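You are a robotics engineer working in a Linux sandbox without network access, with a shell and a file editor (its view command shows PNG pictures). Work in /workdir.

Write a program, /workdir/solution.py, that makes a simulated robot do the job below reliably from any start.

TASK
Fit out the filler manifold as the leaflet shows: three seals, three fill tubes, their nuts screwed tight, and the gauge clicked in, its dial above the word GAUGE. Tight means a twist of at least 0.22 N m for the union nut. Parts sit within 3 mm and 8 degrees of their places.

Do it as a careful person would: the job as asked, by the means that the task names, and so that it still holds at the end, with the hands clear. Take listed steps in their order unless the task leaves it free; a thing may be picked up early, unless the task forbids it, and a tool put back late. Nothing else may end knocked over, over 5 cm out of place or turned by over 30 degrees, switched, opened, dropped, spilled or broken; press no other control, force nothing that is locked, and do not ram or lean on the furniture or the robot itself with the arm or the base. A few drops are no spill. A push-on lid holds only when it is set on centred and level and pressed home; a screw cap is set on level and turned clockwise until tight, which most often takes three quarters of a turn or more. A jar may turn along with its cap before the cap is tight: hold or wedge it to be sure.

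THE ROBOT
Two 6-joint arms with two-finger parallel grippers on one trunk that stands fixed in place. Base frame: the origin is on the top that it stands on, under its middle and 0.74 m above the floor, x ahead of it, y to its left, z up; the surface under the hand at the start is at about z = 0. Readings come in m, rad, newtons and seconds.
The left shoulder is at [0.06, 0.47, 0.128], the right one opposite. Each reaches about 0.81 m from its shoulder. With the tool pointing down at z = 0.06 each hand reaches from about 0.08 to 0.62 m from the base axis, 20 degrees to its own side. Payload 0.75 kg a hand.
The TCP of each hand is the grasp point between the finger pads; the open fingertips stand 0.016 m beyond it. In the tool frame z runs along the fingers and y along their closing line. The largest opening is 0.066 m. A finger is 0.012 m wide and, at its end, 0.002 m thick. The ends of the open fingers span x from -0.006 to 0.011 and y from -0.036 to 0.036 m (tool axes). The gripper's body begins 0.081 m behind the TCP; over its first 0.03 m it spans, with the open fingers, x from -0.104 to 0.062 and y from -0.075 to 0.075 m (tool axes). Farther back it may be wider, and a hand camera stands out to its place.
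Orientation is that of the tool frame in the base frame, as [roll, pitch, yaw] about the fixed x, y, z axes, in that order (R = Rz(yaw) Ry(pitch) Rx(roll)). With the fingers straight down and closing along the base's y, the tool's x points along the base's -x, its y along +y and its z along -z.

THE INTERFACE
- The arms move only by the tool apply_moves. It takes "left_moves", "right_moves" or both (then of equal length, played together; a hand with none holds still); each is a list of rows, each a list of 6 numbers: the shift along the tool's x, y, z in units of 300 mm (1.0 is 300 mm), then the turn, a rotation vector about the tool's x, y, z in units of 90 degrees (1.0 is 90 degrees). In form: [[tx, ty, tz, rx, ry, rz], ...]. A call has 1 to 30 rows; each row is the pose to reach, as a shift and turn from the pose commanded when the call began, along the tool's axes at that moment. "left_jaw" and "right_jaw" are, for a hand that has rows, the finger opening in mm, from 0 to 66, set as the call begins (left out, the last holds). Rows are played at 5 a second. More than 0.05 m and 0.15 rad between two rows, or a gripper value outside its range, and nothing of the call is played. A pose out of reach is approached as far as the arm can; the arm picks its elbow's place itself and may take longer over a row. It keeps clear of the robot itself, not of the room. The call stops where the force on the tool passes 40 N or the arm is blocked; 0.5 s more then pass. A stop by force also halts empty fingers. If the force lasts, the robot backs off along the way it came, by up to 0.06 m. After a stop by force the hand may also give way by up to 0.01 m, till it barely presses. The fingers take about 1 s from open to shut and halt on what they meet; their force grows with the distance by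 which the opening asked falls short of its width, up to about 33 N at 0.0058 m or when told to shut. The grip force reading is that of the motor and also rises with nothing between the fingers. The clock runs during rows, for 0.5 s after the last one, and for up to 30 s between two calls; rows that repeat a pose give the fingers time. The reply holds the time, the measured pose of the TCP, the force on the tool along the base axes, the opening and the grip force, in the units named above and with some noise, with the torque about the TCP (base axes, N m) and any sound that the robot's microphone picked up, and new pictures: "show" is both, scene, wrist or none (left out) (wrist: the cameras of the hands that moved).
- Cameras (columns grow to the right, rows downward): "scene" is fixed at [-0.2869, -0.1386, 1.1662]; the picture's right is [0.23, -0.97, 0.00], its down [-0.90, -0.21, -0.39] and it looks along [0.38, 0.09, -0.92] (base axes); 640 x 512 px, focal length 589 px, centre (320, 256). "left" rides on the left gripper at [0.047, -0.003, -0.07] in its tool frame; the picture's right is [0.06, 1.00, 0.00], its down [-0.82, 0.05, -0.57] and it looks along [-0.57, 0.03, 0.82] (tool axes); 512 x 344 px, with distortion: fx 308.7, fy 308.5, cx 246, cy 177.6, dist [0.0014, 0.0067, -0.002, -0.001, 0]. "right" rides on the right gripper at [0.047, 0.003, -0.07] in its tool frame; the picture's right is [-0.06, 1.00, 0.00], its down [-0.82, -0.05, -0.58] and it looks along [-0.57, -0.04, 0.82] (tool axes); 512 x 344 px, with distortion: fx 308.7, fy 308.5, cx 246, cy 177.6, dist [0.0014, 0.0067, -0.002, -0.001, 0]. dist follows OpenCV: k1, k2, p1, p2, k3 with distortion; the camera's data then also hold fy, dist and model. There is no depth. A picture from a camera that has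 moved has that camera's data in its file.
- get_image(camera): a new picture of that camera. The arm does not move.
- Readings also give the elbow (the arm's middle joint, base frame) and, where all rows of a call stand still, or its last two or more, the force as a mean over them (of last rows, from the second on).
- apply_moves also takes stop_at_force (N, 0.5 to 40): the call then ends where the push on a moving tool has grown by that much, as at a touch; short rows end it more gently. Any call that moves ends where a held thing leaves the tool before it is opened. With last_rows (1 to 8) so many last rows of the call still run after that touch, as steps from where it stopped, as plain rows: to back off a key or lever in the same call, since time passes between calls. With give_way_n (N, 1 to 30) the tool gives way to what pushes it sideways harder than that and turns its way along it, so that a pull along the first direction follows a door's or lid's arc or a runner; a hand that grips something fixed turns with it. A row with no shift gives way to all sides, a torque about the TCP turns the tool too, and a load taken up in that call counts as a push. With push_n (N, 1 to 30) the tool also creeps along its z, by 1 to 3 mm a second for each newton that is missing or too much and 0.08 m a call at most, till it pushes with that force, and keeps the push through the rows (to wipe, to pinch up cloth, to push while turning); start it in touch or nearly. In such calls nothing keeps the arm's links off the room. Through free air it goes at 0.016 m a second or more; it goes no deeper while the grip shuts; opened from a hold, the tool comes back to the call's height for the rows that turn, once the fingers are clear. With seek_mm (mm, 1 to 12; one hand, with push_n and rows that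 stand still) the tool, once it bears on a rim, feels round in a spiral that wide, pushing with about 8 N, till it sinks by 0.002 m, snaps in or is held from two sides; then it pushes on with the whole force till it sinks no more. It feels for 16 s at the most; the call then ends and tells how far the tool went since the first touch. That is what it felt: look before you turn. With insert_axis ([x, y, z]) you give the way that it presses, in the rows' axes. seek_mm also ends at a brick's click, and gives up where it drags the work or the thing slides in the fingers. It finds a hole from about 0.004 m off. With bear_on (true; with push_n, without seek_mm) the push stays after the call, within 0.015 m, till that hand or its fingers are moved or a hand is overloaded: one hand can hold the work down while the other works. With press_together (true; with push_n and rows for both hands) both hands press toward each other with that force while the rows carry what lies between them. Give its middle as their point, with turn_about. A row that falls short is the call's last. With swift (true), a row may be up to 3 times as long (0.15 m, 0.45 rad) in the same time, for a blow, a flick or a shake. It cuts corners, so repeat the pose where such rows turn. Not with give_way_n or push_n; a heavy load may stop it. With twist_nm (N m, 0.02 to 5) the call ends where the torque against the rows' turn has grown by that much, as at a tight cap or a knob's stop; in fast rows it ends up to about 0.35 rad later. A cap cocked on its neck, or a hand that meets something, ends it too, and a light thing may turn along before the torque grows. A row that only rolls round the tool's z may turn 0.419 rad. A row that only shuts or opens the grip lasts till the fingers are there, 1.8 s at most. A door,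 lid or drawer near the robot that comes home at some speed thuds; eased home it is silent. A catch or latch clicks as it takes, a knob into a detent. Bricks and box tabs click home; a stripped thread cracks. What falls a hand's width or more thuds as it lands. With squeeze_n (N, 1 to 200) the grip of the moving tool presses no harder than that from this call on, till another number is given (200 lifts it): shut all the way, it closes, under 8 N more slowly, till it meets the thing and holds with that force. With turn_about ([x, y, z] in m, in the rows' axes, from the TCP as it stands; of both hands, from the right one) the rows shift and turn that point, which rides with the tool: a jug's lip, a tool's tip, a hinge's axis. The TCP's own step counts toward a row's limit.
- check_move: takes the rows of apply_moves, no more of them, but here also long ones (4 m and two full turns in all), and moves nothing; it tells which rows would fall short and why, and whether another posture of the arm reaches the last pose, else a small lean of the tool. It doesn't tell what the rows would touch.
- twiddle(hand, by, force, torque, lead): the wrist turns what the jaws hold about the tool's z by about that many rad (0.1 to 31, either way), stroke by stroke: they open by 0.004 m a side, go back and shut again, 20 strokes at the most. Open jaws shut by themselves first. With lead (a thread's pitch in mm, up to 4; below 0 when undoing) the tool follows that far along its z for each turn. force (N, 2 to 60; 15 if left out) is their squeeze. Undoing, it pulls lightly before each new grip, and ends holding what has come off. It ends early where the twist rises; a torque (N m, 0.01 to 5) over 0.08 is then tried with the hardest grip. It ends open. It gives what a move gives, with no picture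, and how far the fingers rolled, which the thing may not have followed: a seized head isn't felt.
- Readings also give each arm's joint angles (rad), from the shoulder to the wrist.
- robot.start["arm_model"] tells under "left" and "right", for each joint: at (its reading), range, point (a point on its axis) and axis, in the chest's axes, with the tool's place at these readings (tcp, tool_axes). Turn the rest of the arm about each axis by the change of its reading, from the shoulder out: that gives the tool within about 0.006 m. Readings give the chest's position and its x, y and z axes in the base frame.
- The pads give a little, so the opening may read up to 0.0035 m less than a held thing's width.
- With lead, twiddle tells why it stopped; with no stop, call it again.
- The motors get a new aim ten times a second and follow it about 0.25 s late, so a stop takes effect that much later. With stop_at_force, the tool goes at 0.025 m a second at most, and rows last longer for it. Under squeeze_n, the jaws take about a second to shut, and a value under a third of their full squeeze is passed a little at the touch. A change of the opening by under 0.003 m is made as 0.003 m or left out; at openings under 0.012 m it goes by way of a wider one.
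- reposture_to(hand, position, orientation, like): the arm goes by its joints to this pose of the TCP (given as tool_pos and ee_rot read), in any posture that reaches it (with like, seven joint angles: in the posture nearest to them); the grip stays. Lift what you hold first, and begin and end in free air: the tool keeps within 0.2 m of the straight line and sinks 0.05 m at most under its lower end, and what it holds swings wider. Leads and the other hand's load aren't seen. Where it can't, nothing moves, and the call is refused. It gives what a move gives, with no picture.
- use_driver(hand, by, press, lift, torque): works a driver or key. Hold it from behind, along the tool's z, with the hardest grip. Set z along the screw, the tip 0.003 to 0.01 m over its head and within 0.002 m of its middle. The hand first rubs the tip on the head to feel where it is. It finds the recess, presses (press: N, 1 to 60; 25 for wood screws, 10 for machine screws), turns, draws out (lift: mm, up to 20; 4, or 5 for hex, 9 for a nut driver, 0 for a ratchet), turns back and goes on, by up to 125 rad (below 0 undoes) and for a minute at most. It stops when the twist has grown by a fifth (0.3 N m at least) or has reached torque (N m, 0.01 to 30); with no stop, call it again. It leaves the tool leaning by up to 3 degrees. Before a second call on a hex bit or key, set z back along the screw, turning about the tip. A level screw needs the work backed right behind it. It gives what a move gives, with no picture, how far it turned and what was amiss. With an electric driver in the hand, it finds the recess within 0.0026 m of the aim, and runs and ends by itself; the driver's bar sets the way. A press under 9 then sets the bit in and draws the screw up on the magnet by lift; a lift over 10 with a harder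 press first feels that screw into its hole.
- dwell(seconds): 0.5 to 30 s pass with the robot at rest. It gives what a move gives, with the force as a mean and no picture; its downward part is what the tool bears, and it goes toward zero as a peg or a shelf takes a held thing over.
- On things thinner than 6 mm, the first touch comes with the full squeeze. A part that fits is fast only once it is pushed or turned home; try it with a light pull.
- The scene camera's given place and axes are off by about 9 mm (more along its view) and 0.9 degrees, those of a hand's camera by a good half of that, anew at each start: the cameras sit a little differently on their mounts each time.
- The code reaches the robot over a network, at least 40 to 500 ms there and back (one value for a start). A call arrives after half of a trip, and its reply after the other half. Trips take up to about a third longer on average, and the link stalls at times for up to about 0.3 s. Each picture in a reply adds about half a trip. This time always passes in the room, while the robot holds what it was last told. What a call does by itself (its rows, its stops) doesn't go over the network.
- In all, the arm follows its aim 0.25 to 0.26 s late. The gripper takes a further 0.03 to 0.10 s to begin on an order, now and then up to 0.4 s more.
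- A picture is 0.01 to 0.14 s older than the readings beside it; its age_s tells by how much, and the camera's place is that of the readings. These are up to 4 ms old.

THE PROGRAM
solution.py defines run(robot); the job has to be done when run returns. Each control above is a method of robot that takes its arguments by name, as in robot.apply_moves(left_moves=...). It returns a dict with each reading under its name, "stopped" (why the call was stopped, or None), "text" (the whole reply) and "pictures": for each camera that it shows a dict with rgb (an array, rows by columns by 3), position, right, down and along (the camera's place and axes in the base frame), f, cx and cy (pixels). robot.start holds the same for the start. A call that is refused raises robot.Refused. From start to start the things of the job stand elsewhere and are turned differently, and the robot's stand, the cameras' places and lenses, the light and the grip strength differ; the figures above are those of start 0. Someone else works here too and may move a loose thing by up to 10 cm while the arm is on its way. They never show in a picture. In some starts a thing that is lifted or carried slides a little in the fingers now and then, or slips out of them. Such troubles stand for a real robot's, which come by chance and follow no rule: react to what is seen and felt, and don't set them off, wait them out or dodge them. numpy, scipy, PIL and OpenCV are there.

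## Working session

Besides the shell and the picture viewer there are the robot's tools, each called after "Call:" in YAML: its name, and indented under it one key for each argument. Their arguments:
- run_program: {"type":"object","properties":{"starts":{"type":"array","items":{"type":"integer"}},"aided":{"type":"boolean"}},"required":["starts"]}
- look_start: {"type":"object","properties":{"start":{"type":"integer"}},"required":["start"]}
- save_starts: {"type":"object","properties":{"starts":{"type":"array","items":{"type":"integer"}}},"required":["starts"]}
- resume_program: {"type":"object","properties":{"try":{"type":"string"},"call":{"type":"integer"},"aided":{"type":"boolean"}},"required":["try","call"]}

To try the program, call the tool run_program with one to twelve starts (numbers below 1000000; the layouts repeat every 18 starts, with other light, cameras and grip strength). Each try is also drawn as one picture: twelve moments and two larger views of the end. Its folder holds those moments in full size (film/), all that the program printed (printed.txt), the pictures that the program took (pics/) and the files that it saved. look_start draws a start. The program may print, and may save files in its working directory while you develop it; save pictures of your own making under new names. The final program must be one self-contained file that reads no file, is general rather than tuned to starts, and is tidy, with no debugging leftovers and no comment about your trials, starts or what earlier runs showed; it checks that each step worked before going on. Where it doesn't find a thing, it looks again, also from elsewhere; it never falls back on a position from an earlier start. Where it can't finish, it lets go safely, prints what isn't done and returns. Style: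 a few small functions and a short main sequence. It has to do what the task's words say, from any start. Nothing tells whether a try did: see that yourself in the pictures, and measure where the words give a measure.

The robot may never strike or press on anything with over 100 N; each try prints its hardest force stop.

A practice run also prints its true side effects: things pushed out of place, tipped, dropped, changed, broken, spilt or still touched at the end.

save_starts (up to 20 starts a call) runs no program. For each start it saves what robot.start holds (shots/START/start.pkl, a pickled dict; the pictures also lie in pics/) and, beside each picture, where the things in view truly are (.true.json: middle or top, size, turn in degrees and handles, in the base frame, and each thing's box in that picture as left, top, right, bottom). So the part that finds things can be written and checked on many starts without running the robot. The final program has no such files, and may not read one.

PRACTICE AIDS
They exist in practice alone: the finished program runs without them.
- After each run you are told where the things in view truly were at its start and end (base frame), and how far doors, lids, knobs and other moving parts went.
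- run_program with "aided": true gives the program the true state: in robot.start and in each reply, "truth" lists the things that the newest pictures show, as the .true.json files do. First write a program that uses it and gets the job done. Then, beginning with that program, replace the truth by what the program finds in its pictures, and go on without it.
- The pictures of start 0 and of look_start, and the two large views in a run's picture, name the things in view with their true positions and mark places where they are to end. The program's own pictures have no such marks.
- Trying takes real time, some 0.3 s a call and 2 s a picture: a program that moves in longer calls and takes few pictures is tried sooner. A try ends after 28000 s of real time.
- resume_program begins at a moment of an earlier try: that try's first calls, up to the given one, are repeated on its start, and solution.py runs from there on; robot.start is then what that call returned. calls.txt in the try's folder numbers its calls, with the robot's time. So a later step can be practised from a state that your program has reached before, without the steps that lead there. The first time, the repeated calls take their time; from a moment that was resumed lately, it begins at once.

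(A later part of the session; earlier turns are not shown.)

```bash
cd /workdir; cat src/h_job.py
```

```text
# ---------------------------------------------------------------- the job

# The union nut's thread is three turns long; the torque that counts as tight allows for the friction in its reading.
THREAD = 6 * np.pi
TIGHT = 0.42
NUT_OPENING = 0.054


def spare(station, model, place):
    """The part of a kind that is at the place already, or else all that are not fitted yet; lost ones are searched for."""
    def known():
        return [part for part in station.parts if part.model is model and not part.fitted]

    find_loose_parts(station, count=4 if known() else 16)
    if not known():
        raise Trouble(f'no {model.name} was found')
    place = apply(station.manifold, place[None])[0]
    return [part for part in known() if part.seat and norm((part.middle() - place)[:2]) < 0.02] or known()


def port_seat(station, port, height, depth, over):
    return Seat(station.manifold @ pose(port + height * Z) @ SPINS, depth, over, (manifold_edges, station.manifold))


def seal_is_seated(station, arm, seal):
    """Measures the seal on its port from two sides."""
    views, goal = [arm.view()], seal.pose
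    options = viewpoints(arm, station.solids(arm), [goal[:3, 3]], [0.14], FULL_TURN[::3], np.array([-15, 0, 15, 30]) * DEG, 0.015)
    across = np.abs(arm.tool(options)[:, :3, 1] @ arm.tool()[:3, 1])
    if len(options):
        views.append(station.look(arm, options[np.argmin(3 * across + norm(options - arm.q))]))
    for view in views:
        view.camera = pose(-drift(station, [view], seal.seat)) @ view.camera
    seal.pose, share, _ = fit_edges([(view, seal_top_edges) for view in views], goal, [3 * MM] * 3 + [0.15, 0.15, 1e-4], (10, 6, 4, 2.5), pose(5 * MM * Z))
    off = to_twist(pose(-5 * MM * Z) @ inv(goal) @ seal.pose @ pose(5 * MM * Z))
    note('seated?', share, off / MM, true_of(seal))
    cocked = off[2] > 1.2 * MM and norm(off[3:5]) > 5 * DEG
    return share > 0.5 and norm(off[:2]) < 2.2 * MM and off[2] < 2.6 * MM and not cocked


def fit_seal(station, port):
    seat = port_seat(station, port, -2 * MM, 0, 0.022)
    seals = spare(station, SEAL, port)
    seal, arm = bring(station, seals, SEAL_ON_PORT_HOLD if seals[0].seat else SEAL_HOLD, seat)
    seal.fitted = seal_is_seated(station, arm, seal)
    if not seal.fitted:
        seal.pose = pose(seal.pose[:3, 3])
        raise Trouble('the seal did not sit in its recess')


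def fit_tube(station, port):
    seat = port_seat(station, port, -0.1265, 0.1345, 0.147)._replace(landmark=(seal_top_edges, station.manifold @ pose(port - 2 * MM * Z)))
    tube, arm = bring(station, spare(station, TUBE, port), TUBE_HOLD, seat)
    T, share = fit_part([arm.view()], TUBE, tube.pose, [2 * MM] * 3 + [1e-4] * 3)
    note('tube home?', share, to_twist(inv(tube.pose) @ T) / MM, true_of(tube))
    tube.fitted = share > 0.45 and T[2, 3] - tube.pose[2, 3] < 1.5 * MM
    if not tube.fitted:
        raise Trouble('the tube is not down on its seal')


def fit_nut(station, port):
    nut, arm = bring(station, spare(station, NUT, port), NUT_HOLD, port_seat(station, port, -1 * MM, 0.02, 0.055))
    nut.fitted = True


def twist(arm, by):
    """Rolls the wrist clockwise, seen from above; gives the torque that it then holds."""
    rows = int(abs(by) / 0.38) + 1
    arm.send(arm.aim + np.outer(np.r_[np.arange(1, rows + 1) / rows, 1], [0, 0, 0, 0, 0, -arm.side * by]))
    return abs(arm.reply[arm.name + '_wrist_torque'][2])


def stroke(arm, grip, squeeze, stride, most, limit):
    """Grips the nut and turns it in strides, up to an angle or a torque; gives both, with open jaws."""
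    arm.settle(grip, PAD * Z, 0.8 * MM, 5)
    arm.relax(7, jaw=0, squeeze_n=squeeze)
    if not holds(arm, NUT_HOLD):
        raise Trouble('the fingers missed the nut')
    arm.nudge(raised(arm.tool(), -MM), PAD * Z, push=2)
    first, torque = arm.q[5], 0
    for _ in range(count := int(most / stride) + 1):
        torque = twist(arm, most / count / (1 if torque < 0.2 else 2))
        if torque >= limit:
            break
    arm.send(np.r_[arm.aim[:5], arm.q[5]][None])
    arm.hold(4, jaw=NUT_OPENING)
    note('stroke', abs(arm.q[5] - first), torque)
    return abs(arm.q[5] - first), torque


def free_roll(station, arm, nut):
    """The longest clockwise roll round the nut that is free: how good it is, its first grip and its angle."""
    tools = nut.pose @ SPINS @ low_grip(0, 4 * MM, pad=PAD * [0.3, 0, 1])
    rolls, merits = arm.side * arm.joints(tools)[:, 5], merit(station, arm, tools, HOVER, NUT_OPENING, nut)
    runs = itertools.groupby(np.argsort(-rolls), lambda i: np.isfinite(merits[i]) and abs(rolls[i]) < 2.7)
    run = max((list(run) for free, run in runs if free), key=len, default=[0])
    return np.median(merits[run]) + len(run) / 10, tools[run[0]], rolls[run[0]] - rolls[run[-1]]


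def tighten_nut(station, port):
    """Runs the nut down most of its thread with a light grip, then on in small steps with a firm one until it is tight."""
    nut = min((part for part in station.parts if part.model is NUT), key=lambda part: norm(part.pose[:3, 3] - apply(station.manifold, port[None])))
    arm = max(station.arms, key=lambda arm: free_roll(station, arm, nut)[0])
    _, grip, roll = free_roll(station, arm, nut)
    note('roll', arm.name, roll)
    if roll < 1:
        raise Trouble('no hand has room to turn the nut')
    station.take_turn(arm)
    view = station.look(arm, arm.joints(raised(grip, HOVER)), jaw=NUT_OPENING)
    grip = pose(drift(station, [view], nut.seat)) @ grip
    arm.glide(raised(grip, 0.008))
    torque = 0
    for _ in range(int(1.5 * THREAD / roll) + 4):
        free = 0.93 * THREAD - nut.turned
        firm = free < 0.3 or torque >= 0.2
        manner = (200, 0.08, min(roll, 2.6), TIGHT) if firm else (18, 1.3, min(roll, free), 0.2)
        turn, torque = stroke(arm, raised(grip, -6 * MM * min(nut.turned / THREAD, 1)), *manner)
        nut.turned += turn
        if firm and torque >= TIGHT:
            break
        for _ in range(2):
            twist(arm, -turn / 2)
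    else:
        raise Trouble('the nut did not get tight')
    note('tight', nut.turned / 2 / np.pi, torque)
    if nut.turned < 0.75 * THREAD:
        raise Trouble('the nut jammed before it was down')
    arm.withdraw(HOVER + 0.01)


def click_in(arm, put):
    """Presses the plug home, harder each time; without a sound of the catch, a light pull has to show that it holds."""
    for force in (8, 13, 18, 23, 28):
        if not arm.clicked():
            arm.nudge(raised(put, arm.miss(put, PAD)[2]), PAD, push=force, rest=3)
            note('press', force, arm.miss(put, PAD) / MM, arm.reply[arm.name + '_ft_force'])
    if not arm.clicked():
        arm.relax()
        low = arm.tool()
        for _ in range(2):
            arm.nudge(raised(arm.tool(), 2.5 * MM), PAD, push=0)
        if arm.miss(low, PAD)[2] > 2 * MM or arm.miss(put, PAD)[2] > 3 * MM:
            raise Trouble('the gauge did not click in')


def socket_seat(station):
    return Seat((station.manifold @ pose(SOCKET - 0.0135 * Z) @ ON_ITS_PLUG)[None], 0.0135, HOVER, (manifold_edges, station.manifold))


def stand_seat(station, gauge):
    """Looks at the stand from close by; gives the gauge's poses in it from which it can be taken on to the socket."""
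    for view in views_round(station, station.stand[:3, 3] + 0.025 * Z, 1):
        T, share, _ = fit_edges([(view, STAND.edges)], station.stand, [3 * MM, 3 * MM, MM, 1e-3, 1e-3, 0.05], wide=True)
        note('stand', share, to_twist(inv(station.stand) @ T) / MM)
        station.stand = T if share > 0.5 else station.stand
    poses = station.stand @ pose(16.5 * MM * Z) @ SPINS @ ON_ITS_PLUG
    return Seat(good_sources(station, gauge, GAUGE_BY_FACES, poses, socket_seat(station)), 0.015, HOVER, (STAND.edges, station.stand))


def fit_gauge(station):
    """Clicks the gauge in with its dial to the front; where the arm can, it first stands it up to take it from above."""
    gauge, socket = spare(station, GAUGE, SOCKET)[0], socket_seat(station)
    hold = GAUGE_BY_RIM if abs(gauge.pose[2, 2]) > 0.7 else GAUGE_BY_FACES
    direct = plan_carry(station, [gauge], hold, socket)
    if hold is GAUGE_BY_RIM or not direct:
        stand = stand_seat(station, gauge)
        if len(stand.poses) and (not direct or plan_carry(station, [gauge], hold, stand)):
            bring(station, [gauge], hold, stand)
            hold = GAUGE_BY_FACES
            checkpoint(station, 'stood')
    bring(station, [gauge], hold, socket, click_in)
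    gauge.fitted = True


def check_gauge(station):
    goal = socket_seat(station).poses[0]
    T, share = fit_part(views_round(station, goal[:3, 3], 2), GAUGE, goal, [2 * MM] * 3 + [0.003, 0.003, 0.1])
    off = to_twist(inv(goal) @ T)
    note('gauge check', share, off / MM, true_of(Part(GAUGE, goal)))
    if share < 0.4 or norm(off[:3]) > 3 * MM or norm(off[3:]) > 8 * DEG:
        raise Trouble('the gauge is not seen in its place')


def back_off(station):
    """Frees the busy hand and lifts it clear."""
    arm = station.busy
    station.mishaps.append(arm.tool())
    arm.load = NO_BALLS
    with contextlib.suppress(Trouble):
        arm.hold(5, jaw=min(arm.width + GAP / 2, OPEN))
        arm.withdraw(0.03 * (arm.tool()[2, 3] < 0.3))


def attempt(station, name, step, *details):
    """Tries a step until it has worked, eight times at most."""
    for _ in range(8):
        try:
            step(station, *details)
            return True
        except FAULTS as fault:
            note('TROUBLE', step.__name__, fault if isinstance(fault, Trouble) else traceback.format_exc())
            reason = fault
            back_off(station)
    print(f'Gave up on {name}: {reason}.')
    return False


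def get_ready(station):
    for arm in station.arms:
        calibrate(station, arm)
    survey(station)


STEPS = [('finding the manifold and the parts', get_ready),
         *[(f'the seal of head {k + 1}', fit_seal, PORTS[k]) for k in (0, 2, 1)],
         *[(f'the tube of head {k + 1}', fit_tube, PORTS[k]) for k in (2, 1, 0)],
         *[(f'{what} the nut of head {k + 1}', step, PORTS[k]) for k in (0, 2, 1) for what, step in (('setting', fit_nut), ('tightening', tighten_nut))],
         ('the gauge', fit_gauge), ('checking the gauge', check_gauge)]


def run(robot):
    station, steps = Station(robot), list(STEPS)
    while steps and attempt(station, *steps[0]):
        steps.pop(0)
    for arm in station.arms:
        with contextlib.suppress(*FAULTS):
            station.park(arm)
    for name, *_ in steps:
        print('Not done:', name)
```

```bash
cd /workdir; cat src/a_space.py src/b_arm.py
```

```text
"""Fits out the filler manifold: three seals, three fill tubes, three union nuts and the gauge.

Each arm calibrates itself on the manifold with its hand camera. Things are found by matching models
to those pictures, and paths are planned round them. Lengths are in m and angles in rad, in the base
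frame; the tables of part dimensions are in mm.
"""
import collections
import contextlib
import functools
import itertools

import cv2
import numpy as np
from scipy.optimize import least_squares
from scipy.sparse.csgraph import dijkstra
from scipy.spatial.transform import Rotation

MM = 1e-3
DEG = np.pi / 180
X, Y, Z = np.eye(3)
RANDOM = np.random.default_rng(0)


class Trouble(Exception):
    """A step did not work."""


# A search that leaves no candidate ends in one of the latter two.
FAULTS = (Trouble, ValueError, IndexError)


# ---------------------------------------------------------------- poses and solids

def rot(vector):
    vector = np.asarray(vector, float)
    return Rotation.from_rotvec(vector.reshape(-1, 3)).as_matrix().reshape(vector.shape + (3,))


def turn_of(T):
    return Rotation.from_matrix(T[..., :3, :3].reshape(-1, 3, 3)).as_rotvec().reshape(T.shape[:-2] + (3,))


def pose(place=(0, 0, 0), axes=np.eye(3)):
    place = np.asarray(place, float)
    T = np.zeros(np.broadcast_shapes(place.shape[:-1], axes.shape[:-2]) + (4, 4))
    T[..., :3, :3], T[..., :3, 3], T[..., 3, 3] = axes, place, 1
    return T


def flat_pose(x, y, yaw=0.0):
    x, y, yaw = np.broadcast_arrays(x, y, yaw)
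    return pose(np.stack([x, y, 0 * x], -1), rot(yaw[..., None] * Z))


def raised(T, height):
    return pose(height * Z) @ T


def from_twist(twist):
    return pose(twist[..., :3], rot(twist[..., 3:]))


def to_twist(T):
    return np.concatenate([T[..., :3, 3], turn_of(T)], -1)


def inv(T):
    return np.linalg.inv(T)


def apply(T, points):
    return points @ np.swapaxes(T[..., :3, :3], -1, -2) + T[..., None, :3, 3]


def norm(vectors):
    return np.linalg.norm(vectors, axis=-1)


def grid(*axes):
    return np.stack(np.meshgrid(*axes, indexing='ij'), -1).reshape(-1, len(axes))


def box(xs, ys, zs):
    """A solid is its frame and its half sizes with a rounding radius; this one from limits in mm."""
    limits = np.array([xs, ys, zs]) * MM
    return pose(limits.mean(1)), np.r_[np.ptp(limits, axis=1) / 2, 0]


def rod(a, b, radius):
    """A cylinder between two points, all in mm."""
    a, b = np.array(a) * MM, np.array(b) * MM
    axes = Rotation.align_vectors([b - a], [Z])[0].as_matrix()
    return pose((a + b) / 2, axes), np.array([0, 0, norm(b - a) / 2, radius * MM])


def placed(T, solids):
    return [(T @ frame, size) for frame, size in solids]


def distance(points, solids):
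    """Signed distance from each point to the nearest solid."""
    def join(a, b):
        return np.hypot(np.maximum(a, 0), np.maximum(b, 0)) + np.minimum(np.maximum(a, b), 0)

    flat = points.reshape(-1, 3).T.astype(np.float32)
    nearest = np.full(flat.shape[1], np.inf, np.float32)
    for frame, size in solids:
        frame, size = frame.astype(np.float32), size.astype(np.float32)
        x, y, z = np.abs(frame[:3, :3].T @ (flat - frame[:3, 3:])) - size[:3, None]
        nearest = np.minimum(nearest, join(join(x, y) - size[3], z))
    return nearest.reshape(points.shape[:-1])


def in_sight(eye, points, solids):
    way = eye - points
    steps = np.geomspace(0.004, 0.3, 28)
    steps = np.minimum(steps / norm(way)[:, None], 1)
    return distance(points[:, None] + steps[..., None] * way[:, None], solids).min(1) > -0.3 * MM


# ---------------------------------------------------------------- kinematics

UPPER_ARM = np.array([0.05955, 0, 0.3])
FOREARM = 0.3
HAND = 0.1997
WRIST_TO_TOOL = rot(Y * np.pi / 2)
JOINT_LOW = np.array([-2.6, -1.3, 0.45, -2.4, 0.25, -3.0])
JOINT_HIGH = np.array([2.6, 1.18, 3.0, 2.4, 2.15, 3.0])

# Spreads of what the calibration finds: joint zeros, give under load, the foot's pose and the tool's mount.
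ERROR_SPREAD = np.r_[[0.05] * 6, [0.005] * 4, [0.006] * 3, 0.008, 0.008, 1e-6, [0.001] * 3, [0.005] * 3]


def shoulder(side):
    return np.array([0.06, 0.47 * side, 0.128])


def chain(q, side):
    """The tool's pose and each joint's point and axis, for joint angles q (side: left 1, right -1)."""
    links = [shoulder(side), 0 * X, UPPER_ARM, FOREARM * X, 0 * X, 0 * X]
    local = np.array([-side * Z, Y, Y, -side * X, Y, -side * X])
    turns = rot((q - [0, 0, np.pi / 2, 0, 0, 0])[..., None] * local)
    R, p = np.broadcast_to(np.eye(3), q.shape[:-1] + (3, 3)), 0
    points, axes = [], []
    for j in range(6):
        p = p + R @ links[j]
        points.append(p)
        axes.append(R @ local[j])
        R = R @ turns[..., j, :, :]
    R = R @ WRIST_TO_TOOL
    return pose(p + HAND * R[..., 2], R), np.stack(points, -2), np.stack(axes, -2)


def solve_chain(T, side):
    """Joint angles for tool poses, elbow up; a pose beyond reach gives an elbow out of range."""
    x, y, z = np.moveaxis(T[..., :3, 3] - HAND * T[..., :3, 2] - shoulder(side), -1, 0)
    upper, kink = norm(UPPER_ARM), np.arctan2(UPPER_ARM[0], UPPER_ARM[2])
    bend = np.arccos(np.clip((x * x + y * y + z * z - upper ** 2 - FOREARM ** 2) / (2 * upper * FOREARM), -1, 1))
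    lean = np.arctan2(np.hypot(x, y), z) - np.arctan2(FOREARM * np.sin(bend), upper + FOREARM * np.cos(bend))
    heading = np.arctan2(y, x)
    forearm = rot(heading[..., None] * Z) @ rot((lean + bend - np.pi / 2)[..., None] * Y)
    M = np.swapaxes(forearm, -1, -2) @ T[..., :3, :3] @ WRIST_TO_TOOL.T
    return np.stack([-side * heading, lean - kink, bend + kink, -side * np.arctan2(M[..., 1, 0], -M[..., 2, 0]),
                     np.arccos(np.clip(M[..., 0, 0], -1, 1)), -side * np.arctan2(M[..., 0, 1], M[..., 0, 2])], -1)


def gravity_torque(q, side):
    tool, points, axes = chain(q, side)
    hand = apply(tool, np.array([[-0.015, 0, -0.1]]))[..., 0, :]
    torque = np.zeros(q.shape)
    for joints, weight, centre in ((2, 9, points[..., 2, :]), (3, 6, points[..., 4, :]), (5, 7, hand)):
        torque[..., :joints] += (np.cross(centre[..., None, :] - points, -weight * Z) * axes).sum(-1)[..., :joints]
    return torque


def joint_errors(q, side, errors):
    """How far the joints truly lie from their readings."""
    return errors[:6] + np.r_[0, errors[6:10], 0] * gravity_torque(q, side)


def foot_error(side, errors):
    return pose(shoulder(side)) @ from_twist(errors[10:16]) @ pose(-shoulder(side))


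def true_pose(q, side, errors):
    return foot_error(side, errors) @ chain(q + joint_errors(q, side, errors), side)[0] @ from_twist(errors[16:])


def tool_axes(yaw, pitch=0.0):
    """Fingers down and the camera toward yaw; pitch then swings the fingertips toward the camera's side."""
    yaw, pitch = np.broadcast_arrays(yaw, pitch)
    return rot(yaw[..., None] * Z) @ rot(-pitch[..., None] * Y) @ np.diag([1.0, -1, -1])


# ---------------------------------------------------------------- the arm

OPEN = 0.066

# Balls (x, y, z, radius) in the tool frame; a finger's y counts from its pad.
FINGER_BALLS = MM * np.array([
    (1, 1.5, 13, 3), (6.5, 1.5, 13, 3), (-1, 3, 4, 4.5), (7, 4, 4, 5), (-6, 6, -10, 7), (7, 8, -10, 8),
    (-11, 9, -28, 10), (11, 11, -28, 11), (-12, 12, -52, 14), (12, 12, -52, 14)])
HAND_BALLS = MM * np.array([
    (-80, 0, -113, 33), (0, -58, -90, 23), (0, 58, -90, 23), (52, 0, -84, 18), (0, -30, -90, 23), (0, 0, -90, 23),
    (0, 30, -90, 23), (-45, 0, -125, 22), (0, 0, -125, 36), (0, 0, -160, 34), (0, 0, -200, 38)])
NO_BALLS = np.zeros((0, 4))

# How far a joint trails its command: by gravity (per N m), by friction, and by friction that grows with gravity.
SAG = MM * np.array([0, 2.5, 2.3, 13, 2, 0])
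FRICTION = MM * np.array([2.2, 3.8, 8, 2.8, 3.5, 2.7])
LOADED_FRICTION = MM * np.array([0, 1.5, 0, 0, 0, 0])
STIFFNESS = np.array([70, 240, 210, 40, 80, 10])


class Arm:
    """One arm: its readings, its calibration, and moves that allow for the friction of its joints."""

    def __init__(self, robot, name):
        self.robot, self.name, self.side = robot, name, 1 if name == 'left' else -1
        self.errors = np.zeros(len(ERROR_SPREAD))
        self.sightings, self.pictures = [], []
        self.load, self.heard = NO_BALLS, ''
        self.read(robot.start)
        self.eye = inv(chain(self.q, self.side)[0]) @ camera_pose(robot.start['pictures'][name])
        self.forget_aim()

    def read(self, reply):
        axes = Rotation.from_euler('xyz', reply[self.name + '_ee_rot']).as_matrix()
        self.q = solve_chain(pose(reply[self.name + '_tool_pos'], axes), self.side)
        self.width = reply[self.name + '_grip_width']
        self.reply = reply
        self.heard += str(reply.get('heard', ''))

    def clicked(self):
        return 'snap' in self.heard or 'click' in self.heard

    def lag(self, q, way):
        """Command minus reading of joints at q that last moved this way (from -1 to 1)."""
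        torque = gravity_torque(q, self.side)
        return way * (FRICTION + LOADED_FRICTION * np.abs(torque)) - SAG * torque

    def forget_aim(self):
        """After a move of the robot's own, the command is known only from the readings."""
        self.aim = self.q + self.lag(self.q, 0)

    def tool(self, q=None):
        return true_pose(self.q if q is None else q, self.side, self.errors)

    def joints(self, T):
        """The readings at which the tool truly has these poses."""
        q = solve_chain(inv(foot_error(self.side, self.errors)) @ T @ inv(from_twist(self.errors[16:])), self.side)
        q = q - joint_errors(q - self.errors[:6], self.side, self.errors)
        q[..., 5] = (q[..., 5] + np.pi) % (2 * np.pi) - np.pi
        return q

    def slack(self, q):
        """How far the nearest joint is from its limit."""
        both = np.stack([q, q + self.errors[:6]])
        return np.minimum(both - JOINT_LOW, JOINT_HIGH - both).min((0, -1))

    def solids(self):
        _, points, _ = chain(self.q + self.errors[:6], self.side)
        return [rod(points[1] / MM, points[2] / MM, 50), rod(points[2] / MM, points[4] / MM, 50),
                *placed(self.tool(), [box((-104, 70), (-80, 80), (-240, 16))])]

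    def clearance(self, q, solids, width=None, load=None):
        """The least gap between the arm, with what it holds, and the solids or the arm itself."""
        finger = FINGER_BALLS + [0, (self.width if width is None else width) / 2, 0, 0]
        balls = np.vstack([HAND_BALLS, finger, finger * [1, -1, 1, 1], self.load if load is None else load])
        points = apply(foot_error(self.side, self.errors), chain(q + self.errors[:6], self.side)[1])
        hand = apply(self.tool(q), balls[:, :3])
        share = np.array([0, 0.2, 0.4, 0.6, 0.8])[:, None]
        elbow = points[..., 2:3, :]
        links = np.concatenate([elbow + share * (points[..., 4:5, :] - elbow),
                                elbow + share[1:3] * (points[..., 1:2, :] - elbow)], -2)
        radii = np.array([0.05, 0.04, 0.035, 0.035, 0.032, 0.045, 0.045])
        own = norm(hand[..., :4, None, :] - links[..., None, :, :]) - balls[:4, 3:] - radii
        gaps = distance(np.concatenate([hand, links[..., :6, :]], -2), solids) - np.r_[balls[:, 3], radii[:6]]
        return np.minimum(gaps.min(-1), own.min((-1, -2)) + 0.01)

    def send(self, aims, jaw=None, **options):
        """Plays commanded joint angles, one row each."""
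        if jaw is not None:
            options[self.name + '_jaw'] = float(jaw / MM)
        for first in range(0, len(aims), 20):
            part = aims[first:first + 20]
            steps = inv(chain(self.aim, self.side)[0]) @ chain(part, self.side)[0]
            rows = to_twist(steps) / np.repeat([0.3, np.pi / 2], 3)
            shown = options if first + 20 >= len(aims) else {**options, 'show': 'none'}
            try:
                self.read(self.robot.apply_moves(**{self.name + '_moves': rows.tolist()}, **shown))
            except self.robot.Refused as refusal:
                raise Trouble(f'a move of the {self.name} arm was refused: {refusal}') from None
            self.aim = part[-1]
            if self.reply['stopped'] or np.abs(self.aim - self.q).max() > 0.2:
                self.aim = self.q
                raise Trouble(f"the {self.name} arm was held up: {self.reply['stopped'] or 'out of reach'}")
            if 'out of reach' in self.reply['text']:
                self.forget_aim()

    def follow(self, path, rest=1, push=None, point=0 * X, **options):
        """Moves through joint readings; each joint's command leads by the lag that it has to overcome.

        With push, the move may end in touch, and the point that rides with the tool bears down with that force.
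        """
        steps = np.diff(np.vstack([self.q, path]), axis=0)
        aims = path + self.lag(path, np.clip(steps * len(path) / (2 * MM), -1, 1))
        aims -= (push or 0) * self.jacobian(point)[2] / STIFFNESS
        self.send(np.vstack([aims] + [aims[-1]] * rest), **options)
        if push is None:
            self.aim = self.aim - 0.5 * np.clip(path[-1] - self.q, -0.012, 0.012)

    def jacobian(self, point):
        _, points, axes = chain(self.q + self.errors[:6], self.side)
        return np.hstack([np.cross(axes, apply(self.tool(), point[None]) - points), axes]).T

    def nudge(self, goal, point=0 * X, **options):
        """A fine move of a point that rides with the tool; it spares the elbow, and gives up some tilt for that."""
        weights = np.array([1, 1, 0.5, 0.04, 0.04, 0.02])
        wanted = weights * np.r_[-self.miss(goal, point), turn_of(goal @ inv(self.tool()))]
        slopes = weights[:, None] * self.jacobian(point)
        damping = np.array([0.02, 0.02, 0.02 if np.abs(self.joints(goal) - self.q)[2] > 0.018 else 1, 0.04, 0.02, 0.02])
        step = np.linalg.solve(slopes.T @ slopes + np.diag(damping ** 2), slopes.T @ wanted)
        self.follow((self.q + step)[None], point=point, **options)

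    def hold(self, rows, **options):
        self.send(np.tile(self.aim, (rows, 1)), **options)

    def relax(self, rows=2, **options):
        """Stays where it is, without creeping on or pressing on what the hand touches."""
        self.follow(self.q[None], rows - 1, push=0, **options)

    def line(self, start, goal, step):
        """Joint readings along the straight way between two tool poses."""
        shift, turn = goal[:3, 3] - start[:3, 3], turn_of(goal @ inv(start))
        count = int(max(norm(shift) / step, norm(turn) / (4 * step))) + 1
        share = np.arange(1, count + 1)[:, None] / count
        return self.joints(pose(start[:3, 3] + share * shift, rot(share * turn) @ start[:3, :3]))

    def glide(self, goal, step=0.012, **options):
        path = self.line(self.tool(), goal, step)
        if self.slack(path).min() < -0.035:
            raise Trouble(f'the {self.name} arm cannot reach there')
        self.follow(path, **options)

    def withdraw(self, height, step=0.012, **options):
        """Straight up by that much, or as far as the arm reaches."""
        path = self.line(self.tool(), raised(self.tool(), height), step)
        within = np.logical_and.accumulate(self.slack(path) > -0.1)
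        self.follow(path[:max(within.sum(), 1)], **options)

    def miss(self, goal, point=0 * X):
        """Where a point that rides with the tool is, less where it would be with the tool at the goal."""
        return (self.tool() - goal)[:3] @ np.r_[point, 1]

    def settle(self, goal, point=0 * X, within=0.5 * MM, tries=8):
        for _ in range(tries):
            self.nudge(goal, point)
            if norm(self.miss(goal, point) * [1, 1, 0.3]) < within:
                break
        note('settle', _ + 1, self.miss(goal, point) / MM)
        if norm(self.miss(goal, point)) > 5 * MM:
            raise Trouble(f'the {self.name} arm fell short')

    def travel(self, goal, solids, step=0.035, **options):
        """Goes to joint readings by a way that keeps clear of the solids."""
        corners = find_way(self, goal, solids)
        path = []
        for a, b in zip(corners, corners[1:]):
            tools = chain(np.linspace(a, b, 21), self.side)[0]
            moves = to_twist(inv(tools[:-1]) @ tools[1:])
            rows = 20 * max(norm(moves[:, :3]).max() / step, norm(moves[:, 3:]).max() / 0.115)
            path.extend(np.linspace(a, b, int(max(rows, np.abs(b - a).max() / 0.15)) + 2)[1:])
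            path.append(b)
        self.follow(np.array(path[:-1]), **options)

    def view(self):
        return View(self.reply['pictures'][self.name], self.tool() @ self.eye, finger_outlines(self.eye, self.width))


def find_way(arm, goal, solids, margin=0.022):
    """Corners of a free way in joint space: a lazy search through random postures."""
    ends = np.array([arm.q, goal])
    room = arm.clearance(ends, solids) - 0.002

    def free(a, b):
        q = np.linspace(a, b, int(norm((b - a) * weights) / 0.012) + 3)
        wanted = (room + 0.12 * norm((q[:, None] - ends) * weights)).min(1)
        return np.all(arm.clearance(q, solids) > np.minimum(wanted, margin))

    weights = np.array([0.5, 0.5, 0.4, 0.2, 0.2, 0.1])
    if free(*ends):
        return ends
    anchors = np.vstack([ends, ends * [1, 0, 0, 0, 0, 1] + [0, -0.7, 1.9, 0, 1.3, 0]])
    for spread in (0.2, 0.35, 0.6):
        nodes = RANDOM.dirichlet([0.4, 0.4, 0.2, 0.2], 500) @ anchors + RANDOM.normal(0, spread, (500, 6)) * RANDOM.random((500, 1))
        nodes = np.vstack([ends, nodes[(arm.slack(nodes) > 0) & (arm.clearance(nodes, solids) > margin)][:120]])
        cost = norm((nodes[:, None] - nodes) * weights) + 0.03
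        checked = {}
        for _ in range(500):
            after = dijkstra(cost, indices=1, return_predecessors=True)[1]
            if after[0] < 0:
                break
            way = [0]
            while way[-1] != 1:
                way.append(after[way[-1]])
            for a, b in zip(way, way[1:]):
                if not checked.get((a, b)) and not checked.setdefault((a, b), free(nodes[a], nodes[b])):
                    cost[a, b] = cost[b, a] = 0
                    break
            else:
                return nodes[way]
    raise Trouble(f'the {arm.name} arm has no free way')
```

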